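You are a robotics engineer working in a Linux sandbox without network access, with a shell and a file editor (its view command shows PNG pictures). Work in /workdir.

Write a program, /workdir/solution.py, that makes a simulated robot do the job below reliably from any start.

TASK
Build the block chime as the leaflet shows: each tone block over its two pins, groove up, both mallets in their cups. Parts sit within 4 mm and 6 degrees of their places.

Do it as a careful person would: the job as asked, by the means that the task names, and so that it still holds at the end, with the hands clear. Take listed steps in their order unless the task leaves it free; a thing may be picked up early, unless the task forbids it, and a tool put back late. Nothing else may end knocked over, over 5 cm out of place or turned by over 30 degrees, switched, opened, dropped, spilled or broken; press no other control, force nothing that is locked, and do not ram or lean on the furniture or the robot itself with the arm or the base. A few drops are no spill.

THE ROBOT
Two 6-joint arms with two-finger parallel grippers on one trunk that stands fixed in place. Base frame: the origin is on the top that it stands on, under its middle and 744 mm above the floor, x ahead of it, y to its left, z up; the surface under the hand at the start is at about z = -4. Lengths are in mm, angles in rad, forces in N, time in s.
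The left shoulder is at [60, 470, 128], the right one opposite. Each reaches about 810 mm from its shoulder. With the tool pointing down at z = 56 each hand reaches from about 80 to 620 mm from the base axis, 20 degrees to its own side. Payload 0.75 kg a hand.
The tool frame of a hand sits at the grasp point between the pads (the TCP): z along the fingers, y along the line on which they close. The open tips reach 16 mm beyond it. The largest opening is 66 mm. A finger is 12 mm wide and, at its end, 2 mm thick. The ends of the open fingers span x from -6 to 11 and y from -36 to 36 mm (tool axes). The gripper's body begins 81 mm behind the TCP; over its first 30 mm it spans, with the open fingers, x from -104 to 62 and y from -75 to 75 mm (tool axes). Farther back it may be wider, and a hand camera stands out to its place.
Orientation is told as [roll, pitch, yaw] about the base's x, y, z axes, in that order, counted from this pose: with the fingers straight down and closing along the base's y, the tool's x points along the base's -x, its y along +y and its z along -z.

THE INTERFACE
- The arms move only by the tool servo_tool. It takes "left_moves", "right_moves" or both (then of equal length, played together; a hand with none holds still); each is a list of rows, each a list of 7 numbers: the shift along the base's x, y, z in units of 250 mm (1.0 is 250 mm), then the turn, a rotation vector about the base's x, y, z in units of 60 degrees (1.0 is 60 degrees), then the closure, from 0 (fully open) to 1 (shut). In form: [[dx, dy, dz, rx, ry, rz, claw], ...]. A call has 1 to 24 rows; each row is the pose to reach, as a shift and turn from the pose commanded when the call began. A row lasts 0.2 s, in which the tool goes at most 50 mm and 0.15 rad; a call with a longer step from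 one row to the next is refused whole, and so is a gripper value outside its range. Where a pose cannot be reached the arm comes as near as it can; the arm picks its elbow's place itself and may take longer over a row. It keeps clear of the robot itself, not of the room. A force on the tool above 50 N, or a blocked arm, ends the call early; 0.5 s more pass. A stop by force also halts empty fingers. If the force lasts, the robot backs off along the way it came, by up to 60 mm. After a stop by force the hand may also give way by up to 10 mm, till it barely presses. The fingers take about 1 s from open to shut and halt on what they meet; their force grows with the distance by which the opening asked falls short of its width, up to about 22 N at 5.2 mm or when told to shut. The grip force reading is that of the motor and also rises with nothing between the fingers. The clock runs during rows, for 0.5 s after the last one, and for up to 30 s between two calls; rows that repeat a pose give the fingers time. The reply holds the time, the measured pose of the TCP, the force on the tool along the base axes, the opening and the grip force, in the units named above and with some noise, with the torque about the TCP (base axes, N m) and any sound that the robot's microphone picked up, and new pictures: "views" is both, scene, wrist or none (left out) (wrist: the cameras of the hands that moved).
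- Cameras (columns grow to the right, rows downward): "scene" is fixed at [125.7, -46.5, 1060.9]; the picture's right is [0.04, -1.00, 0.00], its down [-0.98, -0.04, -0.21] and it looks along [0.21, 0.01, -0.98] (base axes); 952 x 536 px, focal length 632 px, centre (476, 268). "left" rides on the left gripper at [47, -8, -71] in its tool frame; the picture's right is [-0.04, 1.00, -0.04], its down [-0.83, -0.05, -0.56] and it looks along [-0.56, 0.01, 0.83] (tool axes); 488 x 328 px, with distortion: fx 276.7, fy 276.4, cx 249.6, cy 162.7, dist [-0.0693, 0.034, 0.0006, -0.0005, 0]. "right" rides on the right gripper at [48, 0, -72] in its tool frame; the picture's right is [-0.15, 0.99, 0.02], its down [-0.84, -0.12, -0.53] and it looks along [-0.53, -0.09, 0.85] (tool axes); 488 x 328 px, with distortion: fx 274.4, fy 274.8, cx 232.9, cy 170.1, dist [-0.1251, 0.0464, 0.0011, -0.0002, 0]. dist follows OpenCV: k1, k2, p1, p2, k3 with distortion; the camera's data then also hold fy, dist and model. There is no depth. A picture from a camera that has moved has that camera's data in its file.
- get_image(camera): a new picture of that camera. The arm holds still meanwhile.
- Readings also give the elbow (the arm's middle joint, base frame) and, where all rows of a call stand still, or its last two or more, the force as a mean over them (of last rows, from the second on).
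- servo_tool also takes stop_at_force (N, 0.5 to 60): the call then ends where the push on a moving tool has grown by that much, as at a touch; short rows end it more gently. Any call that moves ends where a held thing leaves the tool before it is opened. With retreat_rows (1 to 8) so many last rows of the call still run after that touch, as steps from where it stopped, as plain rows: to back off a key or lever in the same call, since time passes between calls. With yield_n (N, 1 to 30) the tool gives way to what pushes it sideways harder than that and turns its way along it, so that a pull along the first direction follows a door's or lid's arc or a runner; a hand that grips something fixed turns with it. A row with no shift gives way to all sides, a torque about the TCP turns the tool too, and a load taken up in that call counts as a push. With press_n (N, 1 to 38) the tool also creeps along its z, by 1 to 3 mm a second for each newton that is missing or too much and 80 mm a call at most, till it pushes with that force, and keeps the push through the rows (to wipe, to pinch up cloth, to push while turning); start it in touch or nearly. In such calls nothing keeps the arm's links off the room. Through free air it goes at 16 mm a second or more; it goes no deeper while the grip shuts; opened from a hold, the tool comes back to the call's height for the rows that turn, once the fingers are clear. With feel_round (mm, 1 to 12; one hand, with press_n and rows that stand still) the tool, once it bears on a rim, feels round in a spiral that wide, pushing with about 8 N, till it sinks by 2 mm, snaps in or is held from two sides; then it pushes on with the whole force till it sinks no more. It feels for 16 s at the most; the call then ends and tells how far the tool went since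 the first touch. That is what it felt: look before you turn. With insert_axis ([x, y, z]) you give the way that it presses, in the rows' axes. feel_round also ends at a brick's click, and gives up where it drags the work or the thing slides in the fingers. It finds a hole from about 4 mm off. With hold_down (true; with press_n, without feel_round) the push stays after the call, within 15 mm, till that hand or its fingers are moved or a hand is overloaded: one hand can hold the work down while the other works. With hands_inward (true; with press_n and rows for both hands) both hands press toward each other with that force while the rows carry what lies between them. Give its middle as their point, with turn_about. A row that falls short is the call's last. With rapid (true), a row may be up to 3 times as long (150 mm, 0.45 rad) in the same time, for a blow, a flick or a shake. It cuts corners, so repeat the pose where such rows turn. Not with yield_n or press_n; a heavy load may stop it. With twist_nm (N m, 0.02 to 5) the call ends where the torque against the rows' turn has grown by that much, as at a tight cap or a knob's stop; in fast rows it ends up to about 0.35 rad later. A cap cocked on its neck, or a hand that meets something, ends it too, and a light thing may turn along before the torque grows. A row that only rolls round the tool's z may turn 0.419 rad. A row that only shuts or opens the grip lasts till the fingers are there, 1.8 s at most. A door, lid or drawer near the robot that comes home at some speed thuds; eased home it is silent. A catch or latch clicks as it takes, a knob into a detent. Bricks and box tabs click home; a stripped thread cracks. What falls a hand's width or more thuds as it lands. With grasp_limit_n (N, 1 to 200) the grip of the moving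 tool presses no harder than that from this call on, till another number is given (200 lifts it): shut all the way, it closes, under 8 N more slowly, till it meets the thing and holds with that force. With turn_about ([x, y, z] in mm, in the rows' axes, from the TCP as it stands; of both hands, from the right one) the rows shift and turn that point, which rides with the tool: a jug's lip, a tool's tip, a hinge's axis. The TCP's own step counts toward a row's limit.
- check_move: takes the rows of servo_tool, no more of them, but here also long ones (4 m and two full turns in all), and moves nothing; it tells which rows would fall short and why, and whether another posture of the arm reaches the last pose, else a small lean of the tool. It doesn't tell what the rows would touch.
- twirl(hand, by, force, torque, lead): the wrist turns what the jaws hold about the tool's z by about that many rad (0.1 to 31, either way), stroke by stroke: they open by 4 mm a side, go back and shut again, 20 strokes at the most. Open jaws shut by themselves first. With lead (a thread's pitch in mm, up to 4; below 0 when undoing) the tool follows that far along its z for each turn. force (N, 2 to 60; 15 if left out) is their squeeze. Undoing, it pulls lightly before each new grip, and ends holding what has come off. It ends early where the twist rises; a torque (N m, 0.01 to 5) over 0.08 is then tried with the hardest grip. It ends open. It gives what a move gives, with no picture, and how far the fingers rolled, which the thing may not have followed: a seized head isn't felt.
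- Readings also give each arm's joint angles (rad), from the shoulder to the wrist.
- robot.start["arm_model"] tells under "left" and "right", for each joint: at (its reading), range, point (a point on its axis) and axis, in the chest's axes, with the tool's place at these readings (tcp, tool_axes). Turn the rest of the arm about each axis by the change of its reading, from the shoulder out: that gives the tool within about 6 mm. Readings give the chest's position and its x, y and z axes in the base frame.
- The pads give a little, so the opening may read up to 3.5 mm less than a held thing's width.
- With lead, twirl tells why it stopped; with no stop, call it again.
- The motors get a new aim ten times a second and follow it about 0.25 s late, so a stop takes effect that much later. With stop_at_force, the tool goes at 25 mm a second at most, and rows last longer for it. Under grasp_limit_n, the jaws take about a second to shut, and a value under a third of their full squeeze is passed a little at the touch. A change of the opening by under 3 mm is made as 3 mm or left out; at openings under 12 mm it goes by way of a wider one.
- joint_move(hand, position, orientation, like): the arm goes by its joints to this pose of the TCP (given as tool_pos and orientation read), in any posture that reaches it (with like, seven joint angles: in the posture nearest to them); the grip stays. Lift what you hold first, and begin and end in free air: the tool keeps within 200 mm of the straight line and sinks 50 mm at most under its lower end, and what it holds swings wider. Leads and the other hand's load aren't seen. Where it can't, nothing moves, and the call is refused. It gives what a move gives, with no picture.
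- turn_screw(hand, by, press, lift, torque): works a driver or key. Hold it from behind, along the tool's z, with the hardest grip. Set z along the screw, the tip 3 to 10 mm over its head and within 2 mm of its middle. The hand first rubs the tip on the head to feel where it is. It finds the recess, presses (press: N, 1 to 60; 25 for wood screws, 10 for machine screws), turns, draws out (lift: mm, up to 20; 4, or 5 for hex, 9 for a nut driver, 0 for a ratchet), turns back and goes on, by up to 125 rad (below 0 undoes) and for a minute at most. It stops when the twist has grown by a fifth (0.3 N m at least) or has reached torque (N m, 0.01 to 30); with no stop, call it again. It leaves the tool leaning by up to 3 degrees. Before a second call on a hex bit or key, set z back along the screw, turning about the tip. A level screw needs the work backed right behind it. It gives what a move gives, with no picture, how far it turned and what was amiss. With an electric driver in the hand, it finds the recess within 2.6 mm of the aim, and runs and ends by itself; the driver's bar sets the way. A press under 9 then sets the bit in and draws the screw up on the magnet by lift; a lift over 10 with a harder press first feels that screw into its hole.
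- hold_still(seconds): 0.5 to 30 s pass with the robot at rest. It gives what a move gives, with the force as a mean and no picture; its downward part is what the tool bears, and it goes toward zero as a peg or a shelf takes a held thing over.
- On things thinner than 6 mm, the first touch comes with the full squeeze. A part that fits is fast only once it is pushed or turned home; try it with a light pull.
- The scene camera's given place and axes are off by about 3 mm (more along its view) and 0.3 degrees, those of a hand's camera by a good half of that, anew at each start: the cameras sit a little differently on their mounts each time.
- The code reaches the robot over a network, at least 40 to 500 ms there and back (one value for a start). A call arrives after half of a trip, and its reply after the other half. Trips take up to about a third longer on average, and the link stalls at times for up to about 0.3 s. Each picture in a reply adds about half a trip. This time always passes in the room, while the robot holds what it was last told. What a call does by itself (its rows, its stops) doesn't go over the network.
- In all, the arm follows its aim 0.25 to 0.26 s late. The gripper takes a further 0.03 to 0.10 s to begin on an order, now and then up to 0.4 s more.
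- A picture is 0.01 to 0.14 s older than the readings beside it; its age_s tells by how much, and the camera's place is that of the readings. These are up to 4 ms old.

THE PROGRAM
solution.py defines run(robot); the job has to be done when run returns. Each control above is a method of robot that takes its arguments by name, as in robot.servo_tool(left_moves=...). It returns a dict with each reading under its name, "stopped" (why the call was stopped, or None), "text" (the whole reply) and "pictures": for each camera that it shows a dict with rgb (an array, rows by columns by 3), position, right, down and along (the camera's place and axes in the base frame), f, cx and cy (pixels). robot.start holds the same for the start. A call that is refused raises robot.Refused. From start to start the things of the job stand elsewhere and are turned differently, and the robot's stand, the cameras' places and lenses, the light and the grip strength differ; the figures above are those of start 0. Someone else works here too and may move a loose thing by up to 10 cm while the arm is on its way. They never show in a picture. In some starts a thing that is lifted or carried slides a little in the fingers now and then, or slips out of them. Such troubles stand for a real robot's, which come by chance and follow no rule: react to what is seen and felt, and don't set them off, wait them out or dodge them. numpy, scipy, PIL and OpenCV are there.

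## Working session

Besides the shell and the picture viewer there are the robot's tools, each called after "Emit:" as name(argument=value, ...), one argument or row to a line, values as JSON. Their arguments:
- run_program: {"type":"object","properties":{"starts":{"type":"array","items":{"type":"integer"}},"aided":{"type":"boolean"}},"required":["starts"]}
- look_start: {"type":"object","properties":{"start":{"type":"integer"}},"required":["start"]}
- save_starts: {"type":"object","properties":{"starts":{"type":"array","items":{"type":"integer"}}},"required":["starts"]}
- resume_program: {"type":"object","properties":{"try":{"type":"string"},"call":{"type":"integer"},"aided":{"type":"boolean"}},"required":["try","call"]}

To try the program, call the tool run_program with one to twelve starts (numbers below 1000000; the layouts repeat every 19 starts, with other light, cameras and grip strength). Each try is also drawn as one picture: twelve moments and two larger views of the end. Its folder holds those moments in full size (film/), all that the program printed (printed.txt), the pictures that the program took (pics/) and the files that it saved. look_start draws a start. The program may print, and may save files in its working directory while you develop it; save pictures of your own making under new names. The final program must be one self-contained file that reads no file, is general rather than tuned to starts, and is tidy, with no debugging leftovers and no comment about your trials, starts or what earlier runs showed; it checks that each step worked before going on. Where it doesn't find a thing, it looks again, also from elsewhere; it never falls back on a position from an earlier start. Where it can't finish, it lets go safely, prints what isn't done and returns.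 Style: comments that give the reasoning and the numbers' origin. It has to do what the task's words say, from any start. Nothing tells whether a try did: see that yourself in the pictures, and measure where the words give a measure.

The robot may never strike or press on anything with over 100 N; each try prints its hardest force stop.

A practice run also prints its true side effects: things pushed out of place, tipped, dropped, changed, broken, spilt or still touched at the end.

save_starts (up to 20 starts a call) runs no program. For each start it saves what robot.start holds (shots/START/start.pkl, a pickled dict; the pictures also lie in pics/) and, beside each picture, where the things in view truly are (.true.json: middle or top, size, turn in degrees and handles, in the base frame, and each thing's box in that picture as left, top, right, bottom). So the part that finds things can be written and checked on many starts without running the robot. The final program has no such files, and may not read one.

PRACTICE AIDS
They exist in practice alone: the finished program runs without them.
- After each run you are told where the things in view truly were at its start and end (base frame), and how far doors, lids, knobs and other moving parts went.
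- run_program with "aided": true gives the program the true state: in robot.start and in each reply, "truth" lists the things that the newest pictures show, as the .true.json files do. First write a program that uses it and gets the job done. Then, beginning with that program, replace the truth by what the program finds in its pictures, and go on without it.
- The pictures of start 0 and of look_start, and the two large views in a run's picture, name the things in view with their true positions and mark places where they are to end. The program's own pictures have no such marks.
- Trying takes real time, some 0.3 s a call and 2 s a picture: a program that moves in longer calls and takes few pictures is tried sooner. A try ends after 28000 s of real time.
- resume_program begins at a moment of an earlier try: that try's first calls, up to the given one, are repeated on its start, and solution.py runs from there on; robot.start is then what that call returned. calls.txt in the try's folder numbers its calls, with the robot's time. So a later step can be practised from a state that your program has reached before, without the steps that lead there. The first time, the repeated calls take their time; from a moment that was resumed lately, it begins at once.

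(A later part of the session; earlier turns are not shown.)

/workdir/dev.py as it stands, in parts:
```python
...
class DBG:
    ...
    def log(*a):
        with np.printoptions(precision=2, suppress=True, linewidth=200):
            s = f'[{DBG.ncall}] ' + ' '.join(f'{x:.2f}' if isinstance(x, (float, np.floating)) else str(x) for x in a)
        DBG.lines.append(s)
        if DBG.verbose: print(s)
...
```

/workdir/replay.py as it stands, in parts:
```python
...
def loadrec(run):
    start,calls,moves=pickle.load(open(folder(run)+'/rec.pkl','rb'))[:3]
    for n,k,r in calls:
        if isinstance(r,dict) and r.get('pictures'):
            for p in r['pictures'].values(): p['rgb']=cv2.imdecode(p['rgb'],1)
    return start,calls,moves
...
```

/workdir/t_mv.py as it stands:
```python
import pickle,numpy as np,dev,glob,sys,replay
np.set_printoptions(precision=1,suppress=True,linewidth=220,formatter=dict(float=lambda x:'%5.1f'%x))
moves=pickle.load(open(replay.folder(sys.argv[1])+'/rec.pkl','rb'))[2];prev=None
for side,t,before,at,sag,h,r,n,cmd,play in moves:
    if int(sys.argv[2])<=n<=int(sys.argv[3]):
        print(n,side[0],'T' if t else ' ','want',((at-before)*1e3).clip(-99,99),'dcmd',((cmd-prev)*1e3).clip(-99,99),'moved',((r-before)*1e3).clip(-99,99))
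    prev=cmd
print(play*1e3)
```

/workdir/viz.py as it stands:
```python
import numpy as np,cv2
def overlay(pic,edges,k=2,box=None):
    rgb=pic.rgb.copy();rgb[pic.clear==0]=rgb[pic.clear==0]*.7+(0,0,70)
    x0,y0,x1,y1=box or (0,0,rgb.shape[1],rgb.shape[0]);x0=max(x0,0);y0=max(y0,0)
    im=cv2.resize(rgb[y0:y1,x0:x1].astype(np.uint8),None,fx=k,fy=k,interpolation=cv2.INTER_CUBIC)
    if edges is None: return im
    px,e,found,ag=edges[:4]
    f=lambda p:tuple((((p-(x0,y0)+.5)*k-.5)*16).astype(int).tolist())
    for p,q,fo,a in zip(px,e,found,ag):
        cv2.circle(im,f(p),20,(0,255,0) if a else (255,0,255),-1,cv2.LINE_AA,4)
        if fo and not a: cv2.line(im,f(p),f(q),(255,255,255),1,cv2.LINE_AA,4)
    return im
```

```bash
cd /workdir && cat > lg <<'E'
#!/bin/bash
# lg RUN:START from to [exclude]
awk -v a=$2 -v b=$3 '{n=substr($1,2)+0} n>=a&&n<=b' /workdir/runs/${1/:/_start}/log.txt | grep -v -E "${4:-zzzz}" | tr -s ' ' | sed -E 's/ s [0-9.]+ \[[^]]*\]$//' | cut -c1-${W:-170}
E
chmod +x lg; ./lg 012:6 155 177 "travel|cand"; echo; ./lg 012:6 335 350 "hand\? (12|-12|0 8)"; echo; ./lg 012:15 164 214 "travel|cand"
```

```text
[157] pushed 89 322 [-5.5 1.82 -0. 0. 0. 0.16]
[157] look right bas:26/44 1ra:67/67 2ra:150/153 red:77/77 ora:0/6! gre:1/62![0.08]
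[159] pushed 158 235 [ 5.68 -1.09 0. 0. 0. -0.22]
[159] look right bas:20/20 1ra:58/58 2ra:2/2 red:66/66 ora:27/27 gre:62/62
[159] PLACED red block (432.3,-30.6,34.4 y-179.2 t0.1) [-0.04 -0.97 0.43 -0.03 -1.08 0.16] True
[163] look scene bas:139/162 1ra:111/113 2ra:99/105 red:86/86 ora:120/120 gre:91/91 blu:119/119 pur:97/97 1ma:25/28 2ma:27/27 yel:96/96 s 0.9289
[163] RELAY orange block (220.0,-40.0,0.0 y0.0 t0.0) 15.38 0.53 0.39
[165] look left bas:25/25 2ra:38/40 red:48/48 ora:120/120 gre:119/119 pur:5/5
[167] look left bas:77/82 1ra:52/53 2ra:58/65 red:75/75 ora:120/120 gre:59/59 blu:25/26 pur:92/92
[169] look left bas:23/23 2ra:28/30 red:44/44 ora:120/120 gre:120/120 pur:2/2
[171] look left bas:37/37 1ra:3/3 2ra:61/61 red:84/84 ora:115/115 gre:3/3 pur:119/119
[171] PICK orange block left (413.4,145.2,-0.1 y33.3 t0.1) cost 0.53 grasp (0.0,0.0,20.0 y0.0 t0.0) open 38.15
[173] look left bas:27/27 2ra:6/6 red:6/6 ora:120/120 gre:1/1 pur:117/117
[175] look left ora:0/97![0.0] pur:30/30
[177] look left bas:26/26 2ra:38/42 red:50/50 ora:1/120![0.0, 0.08] gre:119/119
[177] SETBACK the orange block is not where the left hand can take it

[335] look scene bas:131/157 1ra:52/62 2ra:48/58[1.0, 0.62] red:87/87 ora:84/84 gre:84/84 blu:85/85 pur:97/97 1ma:25/28 2ma:26/27 yel:83/83 s 0.9293
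[335] RELAY purple block (220.0,-20.0,0.0 y0.0 t0.0) inf 8.45 0.35
[335] PICK purple block left (584.2,203.5,0.2 y33.9 t0.1) cost 8.45 grasp (0.0,4.1,22.6 y0.0 t16.0) open 38.16
[335] travel left (540.4,179.0,142.9 y33.9 t16.0) room 18.00 ends 30.00 30.00 3 287.60
[338] look left pur:97/97
[338] travel left (582.0,206.8,54.9 y33.9 t16.0) room 11.66 ends 30.00 23.66 1 54.92
[340] look left pur:113/114
[341] move (582.1,206.8,43.0 y33.9 t16.0) left [ 1.29 -0.93 2.34 -0.45 0.04 0.11] F [ 1.7 -0.5 2.2]
[342] move (582.1,206.8,43.0 y33.9 t16.0) left [ 0.19 1.05 0.41 -0.08 0.01 0.11] F [-10. 2.9 0. ]
[343] move T (582.1,206.8,30.0 y33.9 t16.0) left [ 0.81 0.9 -0.14 0.03 -0.17 0.09] F [ 1.5 -0.5 3.2]
[344] move T (582.1,206.8,23.0 y33.9 t16.0) left [ 0.78 0.57 -0.74 0.05 -0. 0.08] F [ 1.7 -1. 2.8]
[345] gap 25.30 24.16
[346] move (582.1,206.8,53.2 y33.9 t16.0) left [ 0.64 1.07 -0.44 0.14 -0.28 -0.27] F [ 1.7 -0.3 -4.5]
[347] look pur:71/105[0.75, 0.5] hold (1.9,-1.1,-23.7 y0.1 t0.9) d [-0.36 -1.66 0.07 -0.17 -0.58 -0.03]
[347] travel left (218.5,-18.7,58.7 y-0.1 t0.9) room 6.44 ends 26.92 30.00 3 98.71
[350] in hand? 0 0 0.00 62/106![0.75, 0.42]
[350] in hand? 0 0 -0.14 53/105![0.42, 0.3]
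[350] in hand? 0 0 0.14 62/108![0.75, 0.08]
[350] in hand? 0 0 -0.31 27/107![0.17, 0.0]
[350] in hand? 0 0 0.31 34/103![0.67, 0.17]
[350] SETBACK the purple block is not seen in the fingers

[164] look scene bas:103/104 1ra:107/113 2ra:96/116[0.96, 0.64] red:85/85 ora:120/120 gre:96/96 blu:96/96 pur:115/115 1ma:24/27 2ma:22/28 yel:106/106 s 0.9599
[164] RELAY orange block (200.0,80.0,0.0 y0.0 t0.0) 15.47 7.44 0.39
[167] look left bas:15/15 2ra:2/2 red:2/2 ora:120/120 pur:24/24
[169] look left bas:87/96 1ra:47/52 2ra:70/76 red:94/94 ora:120/120
[171] look left bas:21/21 ora:120/120
[173] look left ora:113/113
[173] PICK orange block left (548.9,69.0,-0.2 y26.9 t0.0) cost 7.64 grasp (-4.9,2.0,22.5 y2.6 t19.6) open 38.96
[175] look left ora:90/90
[177] look left ora:83/83
[178] move (543.9,68.1,42.2 y29.5 t19.6) left [ 2.79 -0.65 8.32 -0.42 -0.21 0.59] F [ 0.7 -1.3 2.5]
[179] move (543.9,68.1,42.2 y29.5 t19.6) left [ 2.5 -2.26 8.92 -0.42 -0.46 0.27] F [-4.1 3.7 0.7]
[180] move (543.9,68.1,42.2 y29.5 t19.6) left [ 2.61 -3.97 9.2 -0.7 -0.99 -0.07] F [-10.8 9.6 0.2]
[181] move (543.9,68.1,42.2 y29.5 t19.6) left [ 1. -2.97 3.41 -0.58 -0.73 -0.36] F [-9.7 10.4 -1. ]
[182] move (543.9,68.1,42.2 y29.5 t19.6) left [-0.4 -2.05 3.12 -0.32 -0.03 0.06] F [ 12.6 -11.6 -1. ]
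[183] move (543.9,68.1,42.2 y29.5 t19.6) left [ 1.89 0.34 1.23 -0.05 -0.21 -0.06] F [-9.6 8.7 -1.5]
[184] move T (543.9,68.1,29.2 y29.5 t19.6) left [ 0. 0.74 1.83 -0.23 0.02 0.29] F [-4.9 5. 1.5]
[185] move T (543.9,68.1,22.2 y29.5 t19.6) left [-1.59 2.05 -6.14 0.18 0.41 0.41] F [-4.5 3.8 -1. ]
[185] SETBACK a finger met something beside the orange block
[188] move (545.6,66.0,78.6 y29.2 t20.0) left [ 1.67 -1.72 13.87 -0.7 -0.68 -0.05] F [-2.6 2.8 -2.7]
[191] look scene bas:105/105 1ra:108/114 2ra:96/116[0.96, 0.64] red:85/85 ora:120/120 gre:96/96 blu:96/96 pur:115/115 1ma:24/27 2ma:21/28 yel:106/106 s 0.9599
[191] RELAY orange block (200.0,80.0,0.0 y0.0 t0.0) 16.34 7.72 0.39
[191] PICK orange block left (549.1,68.6,-0.3 y26.9 t0.0) cost 7.72 grasp (-4.9,2.0,22.5 y2.6 t19.6) open 38.96
[194] look left ora:86/86
[196] look left ora:77/78
[197] move (543.8,68.1,42.2 y29.5 t19.6) left [-0.92 1.33 3.76 -0.27 0.19 0.2 ] F [-10.4 11. 0. ]
[198] move (543.8,68.1,42.2 y29.5 t19.6) left [ 0.87 0.73 0.57 -0.14 -0.07 0.14] F [ 14.1 -13.2 -0.9]
[199] move T (543.8,68.1,29.2 y29.5 t19.6) left [ 2.69 -2.77 6.04 -0.46 -0.54 -0.15] F [ 5.6 -5. 1.2]
[200] move T (543.8,68.1,22.2 y29.5 t19.6) left [-0.51 -0.05 -2.61 0.34 0.31 0.04] F [-0.4 0.7 1.2]
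[201] gap 25.10 24.96
[202] move (543.8,68.1,53.0 y29.5 t19.6) left [ 0.37 -0.18 0.22 0.18 -0.23 -0.04] F [ 0.8 -0.8 -4.3]
[203] look ora:65/77[0.58] hold (-3.4,-0.5,-25.0 y0.2 t18.7) d [-0.26 -1.26 -0.27 -0.25 0.52 -0.06]
[205] look ora:59/74[0.55] gre:43/43 pur:32/33 hold (-3.7,-0.5,-25.9 y0.2 t18.5) d [ 0.29 -0.01 0.86 -0.16 -0.14 0.05]
[206] move (195.3,80.9,49.7 y0.1 t18.5) left [-4.71 6.89 -8.86 0.35 0.62 -0.27] F [ 0.6 -1.3 2.1]
[210] look left bas:11/11 ora:9/96![0.0, 0.38] gre:81/81 pur:95/95
[212] look left ora:5/60![0.14] gre:50/50 pur:111/111
[214] SETBACK the orange block is not where the right hand can take it
```

```bash
cd /workdir && export OMP_NUM_THREADS=1; ./lg 012:0 203 224 "travel|move" | sed -E 's/look .*hold/hold/'; echo; ./lg 012:0 387 440 "travel|move|check" | sed -E 's/look .*(blu:)/\1/'; python t_mv.py 012:15 176 185; python - <<'E'
import replay,numpy as np
from dev import *
s,calls,m=replay.loadrec('012:6')
for n in (155,156,158): print(n,len(calls[n-1][1]['right_moves']),calls[n-1][2]['time_s'],calls[n-1][2]['right_tool_pos'],calls[n-1][2]['right_finger_gap'],calls[n-1][2]['right_joint angles'])
print({k:v for k,v in calls[156][2]['pictures']['right'].items() if k in('age_s','position')},calls[156][2]['taken'])
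s,calls,m=replay.loadrec('012:15')
for x in m:
    if 178<=x[7]<=185: print(x[7],x[3].round(3),x[8].round(3),x[6].round(3))
print(calls[179][2]['text'][:200])
E
./lg 012:6 153 159 "look"; K=1.3 python replay.py 012:18 71 15 012:6 157 159 350 012:15 203
```

```text
[204] hold (-0.5,-0.2,-21.2 y0.1 t7.7) d [ 0.01 -0.03 0.09 0.02 -0.12 -0.01]
[204] feet [-1.9 5.78 16.16 -1.71 4.18 19.19]
[211] hold (-0.5,-0.2,-21.2 y0.1 t7.7) d [-0.01 -0.01 -0.03 0.04 0.04 -0. ]
[211] feet [ 0.28 -0.69 1.04 0.26 -0.47 0.94]
[212] probe F [1.1 1. 1.6]
[213] hold (-0.6,-0.2,-21.1 y0.1 t7.6) d [ 0.09 0.01 -0.09 0.02 0.07 0.01]
[213] feet [ 0.97 1.55 -2.18 1.01 1.11 -2.7 ]
[213] MISSED orange block
[215] hold (-0.5,-0.2,-21.1 y0.1 t7.6) d [-0.1 -0.01 0.05 0.01 0.01 -0. ]
[215] feet [ 2. 4.25 21.16 2.11 3.2 19.89]
[222] hold (-0.5,-0.2,-21.1 y0.1 t7.6) d [ 0.03 -0. -0.01 -0.02 0.01 0.01]
[222] feet [0.29 0.2 4.81 0.25 0.57 4.36]
[223] probe F [1.3 1.6 2.5]
[224] hold (-0.6,-0.2,-21.1 y0.1 t7.6) d [ 0.06 -0.01 -0.01 0.01 -0.01 -0. ]
[224] feet [-0.47 -1.05 -8.39 -0.45 -1.25 -7.75]

[387] PICK blue block right (76.8,-317.0,0.0 y140.8 t0.0) cost 5.26 grasp (7.0,-0.0,21.0 y180.0 t26.0) open 40.97
[390] blu:96/96 1ma:25/25 2ma:5/6
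[392] blu:92/92
[401] gap 26.30 26.97
[403] blu:95/99 hold (-2.5,-0.3,-22.8 y-179.6 t25.5) d [-0.01 -1.02 -0.1 -0.02 0.06 0.1 ]
[406] blu:84/94 2ra:5/5 hold (-2.6,-0.2,-22.6 y-179.7 t25.6) d [ 0.17 0.03 -0.2 -0.01 0.11 0.05]
[406] feet [-55.77 4.25 45.42 -55.66 3.22 44.07]
[408] blu:89/99 2ra:16/17 hold (-2.5,-0.3,-22.8 y-179.7 t25.5) d [-0.1 -0.03 0.15 0.07 -0.1 -0.04]
[408] feet [-1.17 2.96 11.15 -1.18 3.26 9.2 ]
[412] blu:89/98[0.67, 1.0] 2ra:6/6 hold (-2.5,-0.3,-22.8 y-179.7 t25.5) d [-0.01 -0.01 0.02 0.04 0.01 -0.01]
[412] feet [0.25 0.01 2.31 0.21 0.4 2.34]
[413] probe F [-1.7 0. 7.1]
[414] blu:91/97 2ra:5/7 hold (-2.6,-0.3,-22.8 y-179.7 t26.0) d [ 0.07 -0.02 0.02 0.05 0.45 -0.03]
[414] feet [ 1.48 1.67 -0.87 1.52 1.33 -1.22]
[414] MISSED blue block
[416] blu:83/97[0.67, 1.0] 2ra:19/19 hold (-2.7,-0.3,-22.7 y-179.7 t26.1) d [ 0.05 -0.01 -0.11 0.01 0.06 0. ]
[416] feet [ 3.6 1.11 12.32 3.61 0.98 12.11]
[421] blu:88/98[0.58, 1.0] 2ra:10/10 hold (-2.6,-0.3,-22.7 y-179.7 t26.0) d [-0.03 -0. 0.06 0.03 -0.02 0. ]
[421] feet [-0.08 0.17 3.35 -0.09 0.27 3.61]
[422] probe F [1.2 2.6 2.7]
[423] blu:93/97 2ra:3/3 hold (-2.6,-0.3,-22.8 y-179.7 t26.0) d [-0.01 0.01 0.01 -0.03 -0.01 -0.01]
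[423] feet [ 0.65 1.22 -2.92 0.65 1.15 -3.28]
[423] MISSED blue block
[425] blu:80/97[0.58, 1.0] 2ra:20/20 hold (-2.6,-0.3,-22.8 y-179.7 t26.0) d [-0.01 -0.02 -0.01 0.03 -0.01 -0.01]
[425] feet [ 2.77 1.75 15.64 2.75 2.04 15.06]
[432] blu:89/97[0.58, 1.0] 2ra:9/9 hold (-2.6,-0.3,-22.8 y-179.7 t26.0) d [ 0.01 0.01 -0. 0.01 0.03 0. ]
[432] feet [-0.49 0.11 3.01 -0.49 0.12 3.22]
[433] probe F [ 0.6 -0.5 2. ]
[434] blu:94/97 2ra:2/2 hold (-2.6,-0.3,-22.8 y-179.7 t26.1) d [-0. -0.01 0. 0.01 0.01 0.01]
[434] feet [-1. 0.85 -3.12 -1.02 1.1 -3.86]
[440] blu:89/89 2ra:44/47
176 l   want [ 91.5  73.0  99.0 -27.9 -99.0  32.6] dcmd [ 91.1  60.7  99.0 -25.1 -99.0  29.2] moved [ 88.4  68.0  99.0 -17.7 -99.0  26.1]
178 l   want [  3.1  13.2 -26.8  -7.8   6.2  -2.9] dcmd [  2.3  13.1  -3.0  -4.6 -12.0  -6.5] moved [  0.5   7.8  10.8  -4.7 -19.4  -2.1]
179 l   want [  2.6   5.4 -37.6  -3.2  25.6  -0.8] dcmd [  1.8   3.8 -16.0  -2.2  16.0  -0.6] moved [  2.9  -0.1   1.2  -2.8   2.6  -1.9]
180 l   want [ -0.3   5.5 -38.8  -0.4  23.1   1.1] dcmd [ -0.2   3.8 -14.0  -0.3  14.0   2.9] moved [  2.5   6.1 -12.8  -3.5  17.0   1.4]
181 l   want [ -2.7  -0.7 -26.0   3.2   6.0  -0.3] dcmd [ -4.3  -0.5 -14.0   6.2   4.2  -0.3] moved [ -0.2   5.1 -28.4   1.2  19.4  -0.4]
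182 l   want [ -2.5  -5.7   2.4   1.9 -13.4   0.1] dcmd [ -2.0 -36.6  17.7   1.6 -18.4   0.0] moved [ -0.6  -6.6  14.6   5.6 -20.7   0.8]
183 l   want [ -1.9   0.9 -12.2  -3.7   7.4  -0.8] dcmd [ -1.3  33.1 -23.3  -7.0  13.4  -2.6] moved [ -4.0  -1.8  -3.5  -4.7   5.6  -4.6]
184 l T want [  2.1  11.3  18.1   4.1 -32.3  -5.9] dcmd [  4.4  10.8  35.1   8.1 -40.5  -6.7] moved [  0.6  17.9  11.5   6.3 -30.6  -2.0]
185 l T want [  1.5  -0.8  18.9  -0.5 -19.0  -8.9] dcmd [ -0.0 -27.3  12.3   1.7 -17.4  -5.1] moved [  0.6   0.2  -2.1  -0.2  -8.4   0.6]
[  2.1  15.4   8.1   2.2   3.2   2.4]
155 5 272.3 [426.9, -41.3, 89.2] 31.5 [0.895, 0.822, 0.0, 0.749, -0.094, 1.553, -2.285]
156 5 274.0 [453.9, -63.5, 155.3] 66.0 [0.833, 0.923, 0.0, 0.333, -0.094, 1.857, -2.374]
158 4 276.2 [413.0, -39.5, 133.8] 66.0 [0.916, 0.796, 0.0, 0.649, -0.091, 1.681, -2.279]
{'position': array([490.4, -58.4, 228.9]), 'age_s': 0.035} 
178 [-0.769  1.18   0.464  0.251  1.261 -1.263] [-0.767  1.211  0.447  0.248  1.265 -1.26 ] [-0.772  1.175  0.501  0.254  1.236 -1.263]
179 [-0.769  1.18   0.464  0.251  1.261 -1.263] [-0.765  1.215  0.431  0.246  1.281 -1.261] [-0.769  1.175  0.502  0.251  1.238 -1.264]
180 [-0.769  1.18   0.464  0.251  1.261 -1.263] [-0.766  1.218  0.417  0.246  1.295 -1.258] [-0.767  1.181  0.49   0.248  1.255 -1.263]
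181 [-0.769  1.18   0.464  0.251  1.261 -1.263] [-0.77   1.218  0.403  0.252  1.299 -1.258] [-0.767  1.186  0.461  0.249  1.275 -1.263]
182 [-0.769  1.18   0.464  0.251  1.261 -1.263] [-0.772  1.181  0.421  0.253  1.28  -1.258] [-0.767  1.179  0.476  0.255  1.254 -1.263]
183 [-0.769  1.18   0.464  0.251  1.261 -1.263] [-0.773  1.214  0.397  0.247  1.294 -1.261] [-0.771  1.177  0.472  0.25   1.26  -1.267]
184 [-0.769  1.189  0.49   0.254  1.227 -1.273] [-0.769  1.225  0.432  0.255  1.253 -1.267] [-0.771  1.195  0.484  0.256  1.229 -1.269]
185 [-0.769  1.195  0.503  0.256  1.21  -1.278] [-0.769  1.198  0.445  0.256  1.236 -1.272] [-0.77   1.196  0.482  0.256  1.221 -1.269]
time_s: 312.6
left_tool_pos: [542.3, 70.1, 25.1]
left_orientation: [-0.127, -0.299, 0.464]
left_wrist_force: [-10.8, 9.6, 0.2]
left_moment: [-0.07, -0.14, 0.0]
left_finger_gap: 39.1
left_grasp_force: 
[153] move T (430.8,-29.9,53.9 y-179.3 t8.0) left [ 0.96 0.81 -0.19 0.24 -0.05 -0.18] F [-0.9 -1.9 1.9]
[155] travel right (455.0,-56.0,164.1 y-179.1 t7.9) room 18.00 ends 30.00 30.00 1 164.08
[157] pushed 89 322 [-5.5 1.82 -0. 0. 0. 0.16]
[157] travel right (419.9,-30.9,144.1 y-179.1 t7.9) room 18.00 ends 30.00 30.00 1 144.08
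[159] pushed 158 235 [ 5.68 -1.09 0. 0. 0. -0.22]
[159] PLACED red block (432.3,-30.6,34.4 y-179.2 t0.1) [-0.04 -0.97 0.43 -0.03 -1.08 0.16] True
[159] travel right (280.0,-680.0,280.0 y-40.1 t0.0) room 18.00 ends 30.00 30.00 3 280.00
```

View /workdir/v/m1.png

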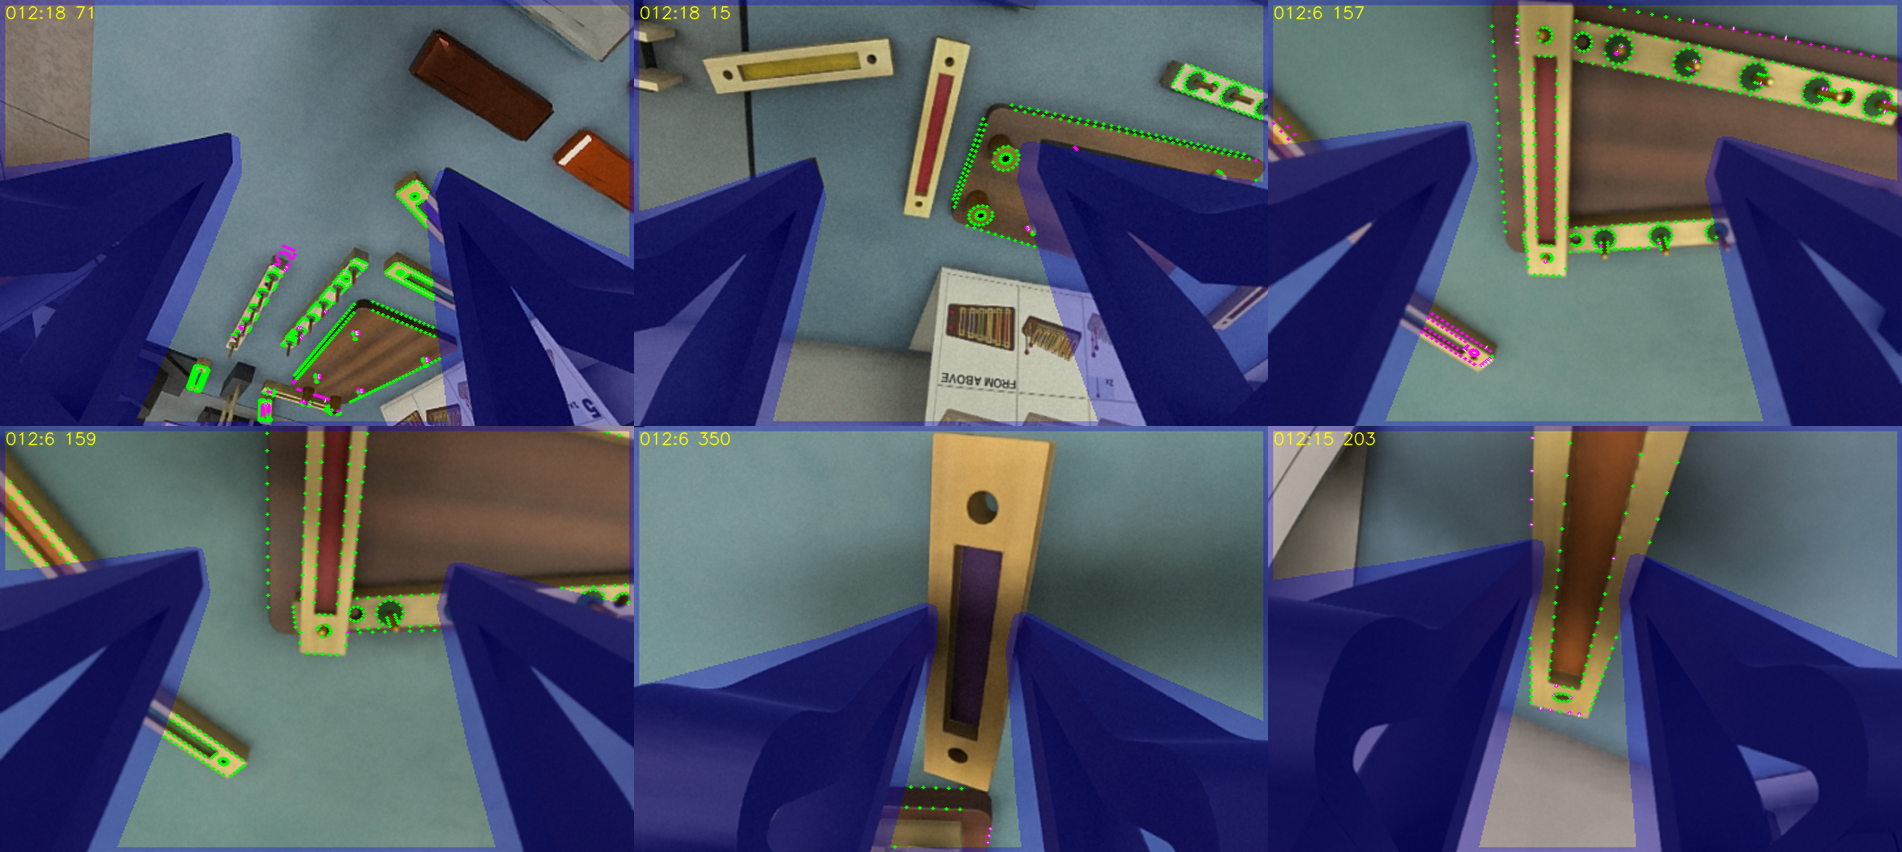

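```bash
cd /workdir && wc -l src/* && cat src/a_parts.py
```

```text
  278 src/a_parts.py
  458 src/b_see.py
  215 src/c_arm.py
  559 src/d_job.py
   67 src/z_dbg.py
 1577 total
"""Build the block chime: two rails on the base's dowels, six tone blocks over the rails'
pins from the longest to the shortest, then the two mallets into their cups.

A hole catches its pin only within about 2 mm, while the arms' readings are several
millimetres and degrees off.  So every picture is matched, edge by edge, against a model of
the kit, and one Kalman filter learns from these matches both where the parts are and how
wrong the arms and cameras are.  Each step is checked in a picture before the next begins.

Lengths are in mm, angles in rad, poses are 4 x 4 matrices.  The working frame is the
robot's base frame, raised or lowered so that the table top is z = 0.
"""
import itertools
from collections import namedtuple

import cv2
import numpy as np
from numpy.linalg import inv, norm

DEG = np.pi / 180
DOWN = np.diag([-1.0, 1.0, -1.0, 1.0])      # the tool at roll = pitch = yaw = 0


class Setback(Exception):
    """A step did not work out; the hand backs off and the step is begun again."""


# ------------------------------------------------------------------------------ poses

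def shift(x=0.0, y=0.0, z=0.0):
    pose = np.eye(4)
    pose[:3, 3] = x, y, z
    return pose


def turn(x=0.0, y=0.0, z=0.0):
    """The pose turned by a rotation vector."""
    pose = np.eye(4)
    pose[:3, :3] = cv2.Rodrigues(np.array([x, y, z], float))[0]
    return pose


def apply(pose, points):
    return np.asarray(points, float) @ pose[:3, :3].T + pose[:3, 3]


def offset(goal, start):
    """Shift and rotation vector, in the outer frame's axes, that lead from start to goal."""
    spin = cv2.Rodrigues(goal[:3, :3] @ start[:3, :3].T)[0].ravel()
    return np.r_[goal[:3, 3] - start[:3, 3], spin]


def nudge(pose, step):
    """The inverse of offset: the pose shifted, and turned about its own origin."""
    result = turn(*step[3:]) @ pose
    result[:3, 3] = pose[:3, 3] + step[:3]
    return result


def tilt_to(direction):
    """The shortest rotation vector that brings the z axis along a direction."""
    x, y, z = direction
    flat = np.hypot(x, y) + 1e-9
    return np.array([-y, x + 1e-9, 0.0]) * np.arctan2(flat, z) / flat


def bearing(vector):
    return np.arctan2(vector[1], vector[0])


def spanning(a, b):
    """The level pose midway between two points, its x axis from a to b."""
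    return shift(*(a + b) / 2) @ turn(z=bearing(b - a))


# ---------------------------------------------------------------------------- the kit

# The kit's proportions, measured in close-up pictures, for a base 300 mm long.  The one
# factor by which a particular kit is larger or smaller is estimated from its pictures.
BOARD = [(-149.65, -91.55), (149.65, -61.8), (149.65, 61.8), (-149.65, 91.55)]
BOARD_TOP = 15.0
DOWELS = [[(-95.0, 65.0 * side), (65.0, 45.0 * side)] for side in (-1, 1)]
DOWEL_TOP = 29.0
CUPS = [(131.0, -30.0), (131.0, 30.0)]
CUP_RADIUS, CUP_TOP = 11.0, 43.6
PINS = [((i - 2.5) * 40.31, 0.0) for i in range(6)]
RAIL_TOP, FELT_TOP, PIN_TOP = 19.0, 21.1, 42.8
BALL_RADIUS, STICK_RADIUS, STICK_LENGTH = 11.0, 3.95, 125.7     # length from the ball's middle

# Rough colours.  Only their ratios across an edge are used, so light and cast matter little.
(TABLE, WOOD, WOOD_SIDE, WALNUT, WALNUT_SIDE, FELT, PIN, HOLE, DOWEL, BRASS, BRASS_SIDE,
 BORE, GROOVE, BALL, STICK) = range(15)
PALETTE = np.array([
    (100, 135, 145), (215, 180, 120), (130, 110, 70), (120, 78, 48), (40, 26, 18),
    (45, 90, 55), (140, 100, 20), (60, 45, 28), (165, 140, 85), (160, 125, 30), (85, 50, 8),
    (20, 12, 6), (85, 65, 45), (160, 30, 40), (140, 115, 70)], float)


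class Shape:
    """Sample points on a thing's edges, and the convex solids it is made of, as seen from
    one eye point.  All in the thing's own frame; `up` is the room's vertical there."""

    def __init__(self, eye, up):
        self.eye, self.up = eye, up
        self.edges = []         # rows of point and tangent
        self.solids = []        # bounding planes, and the material of each

    def line(self, a, b, count, trim=0.0):
        a, b = np.array(a, float), np.array(b, float)
        tangent = (b - a) / norm(b - a)
        points = np.linspace(a + trim * tangent, b - trim * tangent, count + 2)[1:-1]
        self.edges.append(np.c_[points, np.tile(tangent, (count, 1))])

    def arc(self, frame, radius, count, middle=0.0, span=2 * np.pi):
        angle = middle + ((np.arange(count) + 0.5) / count - 0.5) * span
        cos, sin, zero = np.cos(angle), np.sin(angle), np.zeros(count)
        self.edges.append(np.c_[apply(frame, radius * np.c_[cos, sin, zero]),
                                np.c_[-sin, cos, zero] @ frame[:3, :3].T])

    def flanks(self, centre, radius, low, high, count):
        """The two lines along which an upright cylinder's side turns out of sight."""
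        towards = self.eye[:2] - centre
        spread = np.arccos(radius / max(radius, norm(towards)))
        for angle in bearing(towards) + np.array([-spread, spread]):
            x, y = centre + radius * np.array([np.cos(angle), np.sin(angle)])
            self.line((x, y, low), (x, y, high), count)

    def prism(self, corners, low, high, lit, shaded, frame=np.eye(4)):
        corners = np.array(corners, float)
        sides = (np.roll(corners, -1, 0) - corners)[:, ::-1] * (1, -1)
        sides /= norm(sides, axis=1, keepdims=True)
        normals = np.vstack([(0, 0, 1), (0, 0, -1), np.c_[sides, np.zeros(len(sides))]])
        normals = normals @ frame[:3, :3].T
        reach = np.r_[high, -low, (sides * corners).sum(1)] + normals @ frame[:3, 3]
        self.solids.append((normals, reach, np.where(normals @ self.up > 0.7, lit, shaded)))

    def cylinder(self, centre, radius, low, high, lit, shaded, frame=np.eye(4)):
        angle = np.arange(12) * np.pi / 6
        corners = centre + 1.015 * radius * np.c_[np.cos(angle), np.sin(angle)]
        self.prism(corners, low, high, lit, shaded, frame)

    def hole(self, centre, radius, height, material=HOLE):
        """A hole, taken as a dark patch on the face at that height."""
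        self.cylinder(centre, radius, height - 0.02, height + 0.02, material, material)
        self.arc(shift(*centre, height), radius, 12)

    def bar(self, half, count):
        """A wooden bar.  Only its upper face gives edges: shadow blurs those at the foot."""
        middle = np.array([0, 0, half[2]])
        self.prism(rectangle(*half[:2]), 0, 2 * half[2], WOOD, WOOD_SIDE)
        face, across = (2, 1) if abs(self.up[2]) > abs(self.up[1]) else (1, 2)
        corners = np.tile(middle, (4, 1))
        corners[:, [0, across]] += rectangle(half[0], half[across])
        corners[:, face] += np.sign(self.up[face]) * half[face]
        for i in range(4):
            self.line(corners[i - 1], corners[i], count if i % 2 else 5)

    def cast(self, rays):
        """For rays from the eye: the multiple of each at which it hits, and what it hits."""
        nearest, seen = np.full(len(rays), np.inf), np.full(len(rays), TABLE)
        for normals, reach, materials in self.solids:
            slope = normals @ rays.T + 1e-12
            cross = (reach - normals @ self.eye)[:, None] / slope
            entries = np.where(slope < 0, cross, -np.inf)
            enter, leave = entries.max(0), np.where(slope > 0, cross, np.inf).min(0)
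            hit = (enter > 0) & (enter < leave) & (enter < nearest)
            nearest[hit], seen[hit] = enter[hit], materials[entries[:, hit].argmax(0)]
        return nearest, seen


def rectangle(a, b):
    return np.array([(-a, -b), (a, -b), (a, b), (-a, b)], float)


class Base:
    """Origin under the middle of the board, x towards the cups."""
    name = kind = "base"
    half = np.array([149.65, 91.55, BOARD_TOP / 2])
    # The room that a thing takes up is a list of boxes: middle and half sizes.
    boxes = ([((x, 0, 7.5), (25, 77.5 - x / 10, 7.5)) for x in range(-125, 126, 50)]
             + [((*c, 22), (4, 4, 7)) for pair in DOWELS for c in pair]
             + [((*c, 29), (CUP_RADIUS, CUP_RADIUS, 15)) for c in CUPS])

    def draw(self, shape):
        shape.prism(BOARD, 0, BOARD_TOP, WALNUT, WALNUT_SIDE)
        for i, z in itertools.product(range(4), (0, BOARD_TOP)):    # the corners are rounded
            shape.line((*BOARD[i - 1], z), (*BOARD[i], z), 32 if i % 2 else 18, trim=12)
        for c in DOWELS[0] + DOWELS[1]:
            shape.cylinder(c, 3.85, BOARD_TOP, DOWEL_TOP - 4, DOWEL, DOWEL)
            shape.cylinder(c, 2.9, BOARD_TOP, DOWEL_TOP, DOWEL, DOWEL)
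            shape.flanks(c, 3.85, BOARD_TOP, DOWEL_TOP - 4, 3)
            shape.arc(shift(*c, DOWEL_TOP), 2.9, 3, bearing(c - shape.eye[:2]), 1.7)
        for c in CUPS:
            shape.cylinder(c, CUP_RADIUS, BOARD_TOP, CUP_TOP, BRASS, BRASS_SIDE)
            shape.arc(shift(*c, CUP_TOP), CUP_RADIUS, 16)
            shape.hole(c, 4.45, CUP_TOP, BORE)


class Rail:
    """Origin under its middle, x along it."""
    kind = "rail"
    half = np.array([117.8, 10.0, RAIL_TOP / 2])
    feet = np.array([(-80.6, 0, 0), (80.6, 0, 0)])      # the points that must meet their mates
    depth = DOWEL_TOP - BOARD_TOP                       # how far it sinks from there
    boxes = [((0, 0, RAIL_TOP / 2), half)] + [((*c, 31), (2.5, 2.5, 12)) for c in PINS]

    def __init__(self, name):
        self.name = name

    def draw(self, shape):
        shape.bar(self.half, 36)
        for foot, z in itertools.product(self.feet, (0, RAIL_TOP)):
            shape.hole(foot[:2], 4.8, z)
        for c in PINS:
            away = bearing(c - shape.eye[:2])
            shape.cylinder(c, 7.85, RAIL_TOP, FELT_TOP, FELT, FELT)
            shape.arc(shift(*c, RAIL_TOP), 7.85, 7, away + np.pi, np.pi)
            shape.arc(shift(*c, FELT_TOP), 7.85, 7, away, np.pi)
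            shape.cylinder(c, 2.42, RAIL_TOP, PIN_TOP - 1.5, PIN, PIN)
            if norm(shape.eye) < 400:       # from further off a pin is under 3 px wide
                shape.flanks(c, 2.42, FELT_TOP, PIN_TOP - 2, 4)


class Block:
    """Origin under its middle, x along it.  Each is 10 mm shorter than the one before."""
    depth = PIN_TOP - FELT_TOP

    def __init__(self, index, name, colour):
        self.index, self.colour = index, colour
        self.name = self.kind = name + " block"
        self.half = np.array([82.4 - 5 * index, 13.0, 8.9])
        self.feet = np.array([(-1, 0, 0), (1, 0, 0)]) * (67.5 - 5 * index)
        self.boxes = [((0, 0, self.half[2]), self.half)]

    def draw(self, shape):
        top = 2 * self.half[2]
        shape.bar(self.half, 24)
        for foot, z in itertools.product(self.feet, (0, top)):
            shape.hole(foot[:2], 3.65, z)
        groove = rectangle(57.85 - 5 * self.index, 6.3)
        shape.prism(groove, top - 0.02, top + 0.02, GROOVE, GROOVE)
        for i in range(4):
            shape.line((*groove[i - 1], top), (*groove[i], top), 16 if i % 2 else 3)


class Mallet:
    """Origin in the middle of the ball, the stick along -z."""
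    kind = "mallet"
    half = np.full(3, BALL_RADIUS)
    feet = np.array([(0, 0, -STICK_LENGTH)])
    depth = CUP_TOP - BOARD_TOP
    boxes = [((0, 0, 0), half - 1), ((0, 0, -STICK_LENGTH / 2), (4, 4, STICK_LENGTH / 2))]

    def __init__(self, name):
        self.name = name

    def draw(self, shape):
        axis = np.zeros(2)
        nearer = BALL_RADIUS ** 2 / max(norm(shape.eye), 2 * BALL_RADIUS)
        outline = turn(*tilt_to(shape.eye)) @ shift(z=nearer)   # the ball: a disc facing the eye
        radius = np.sqrt(BALL_RADIUS ** 2 - nearer ** 2)
        shape.cylinder(axis, radius, -0.1, 0.1, BALL, BALL, outline)
        shape.arc(outline, radius, 28)
        shape.cylinder(axis, STICK_RADIUS, -STICK_LENGTH, 1 - BALL_RADIUS, STICK, STICK)
        # The stick's edges are used when it lies, or hangs in the fingers: not in a socket.
        if shape.up[2] < 0.9 or norm(shape.eye) < 102:
            shape.flanks(axis, STICK_RADIUS, -STICK_LENGTH, -BALL_RADIUS, 20)
            shape.arc(shift(z=1 - STICK_LENGTH), STICK_RADIUS, 7, bearing(shape.eye), 2.0)


BASE = Base()
RAILS = [Rail("first rail"), Rail("second rail")]
BLOCKS = [Block(index, *entry) for index, entry in enumerate([
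    ("red", (150, 40, 40)), ("orange", (180, 95, 30)), ("yellow", (170, 140, 30)),
    ("green", (60, 110, 50)), ("blue", (50, 70, 140)), ("purple", (100, 60, 130))])]
MALLETS = [Mallet("first mallet"), Mallet("second mallet")]
PARTS = [BASE] + RAILS + BLOCKS + MALLETS
```

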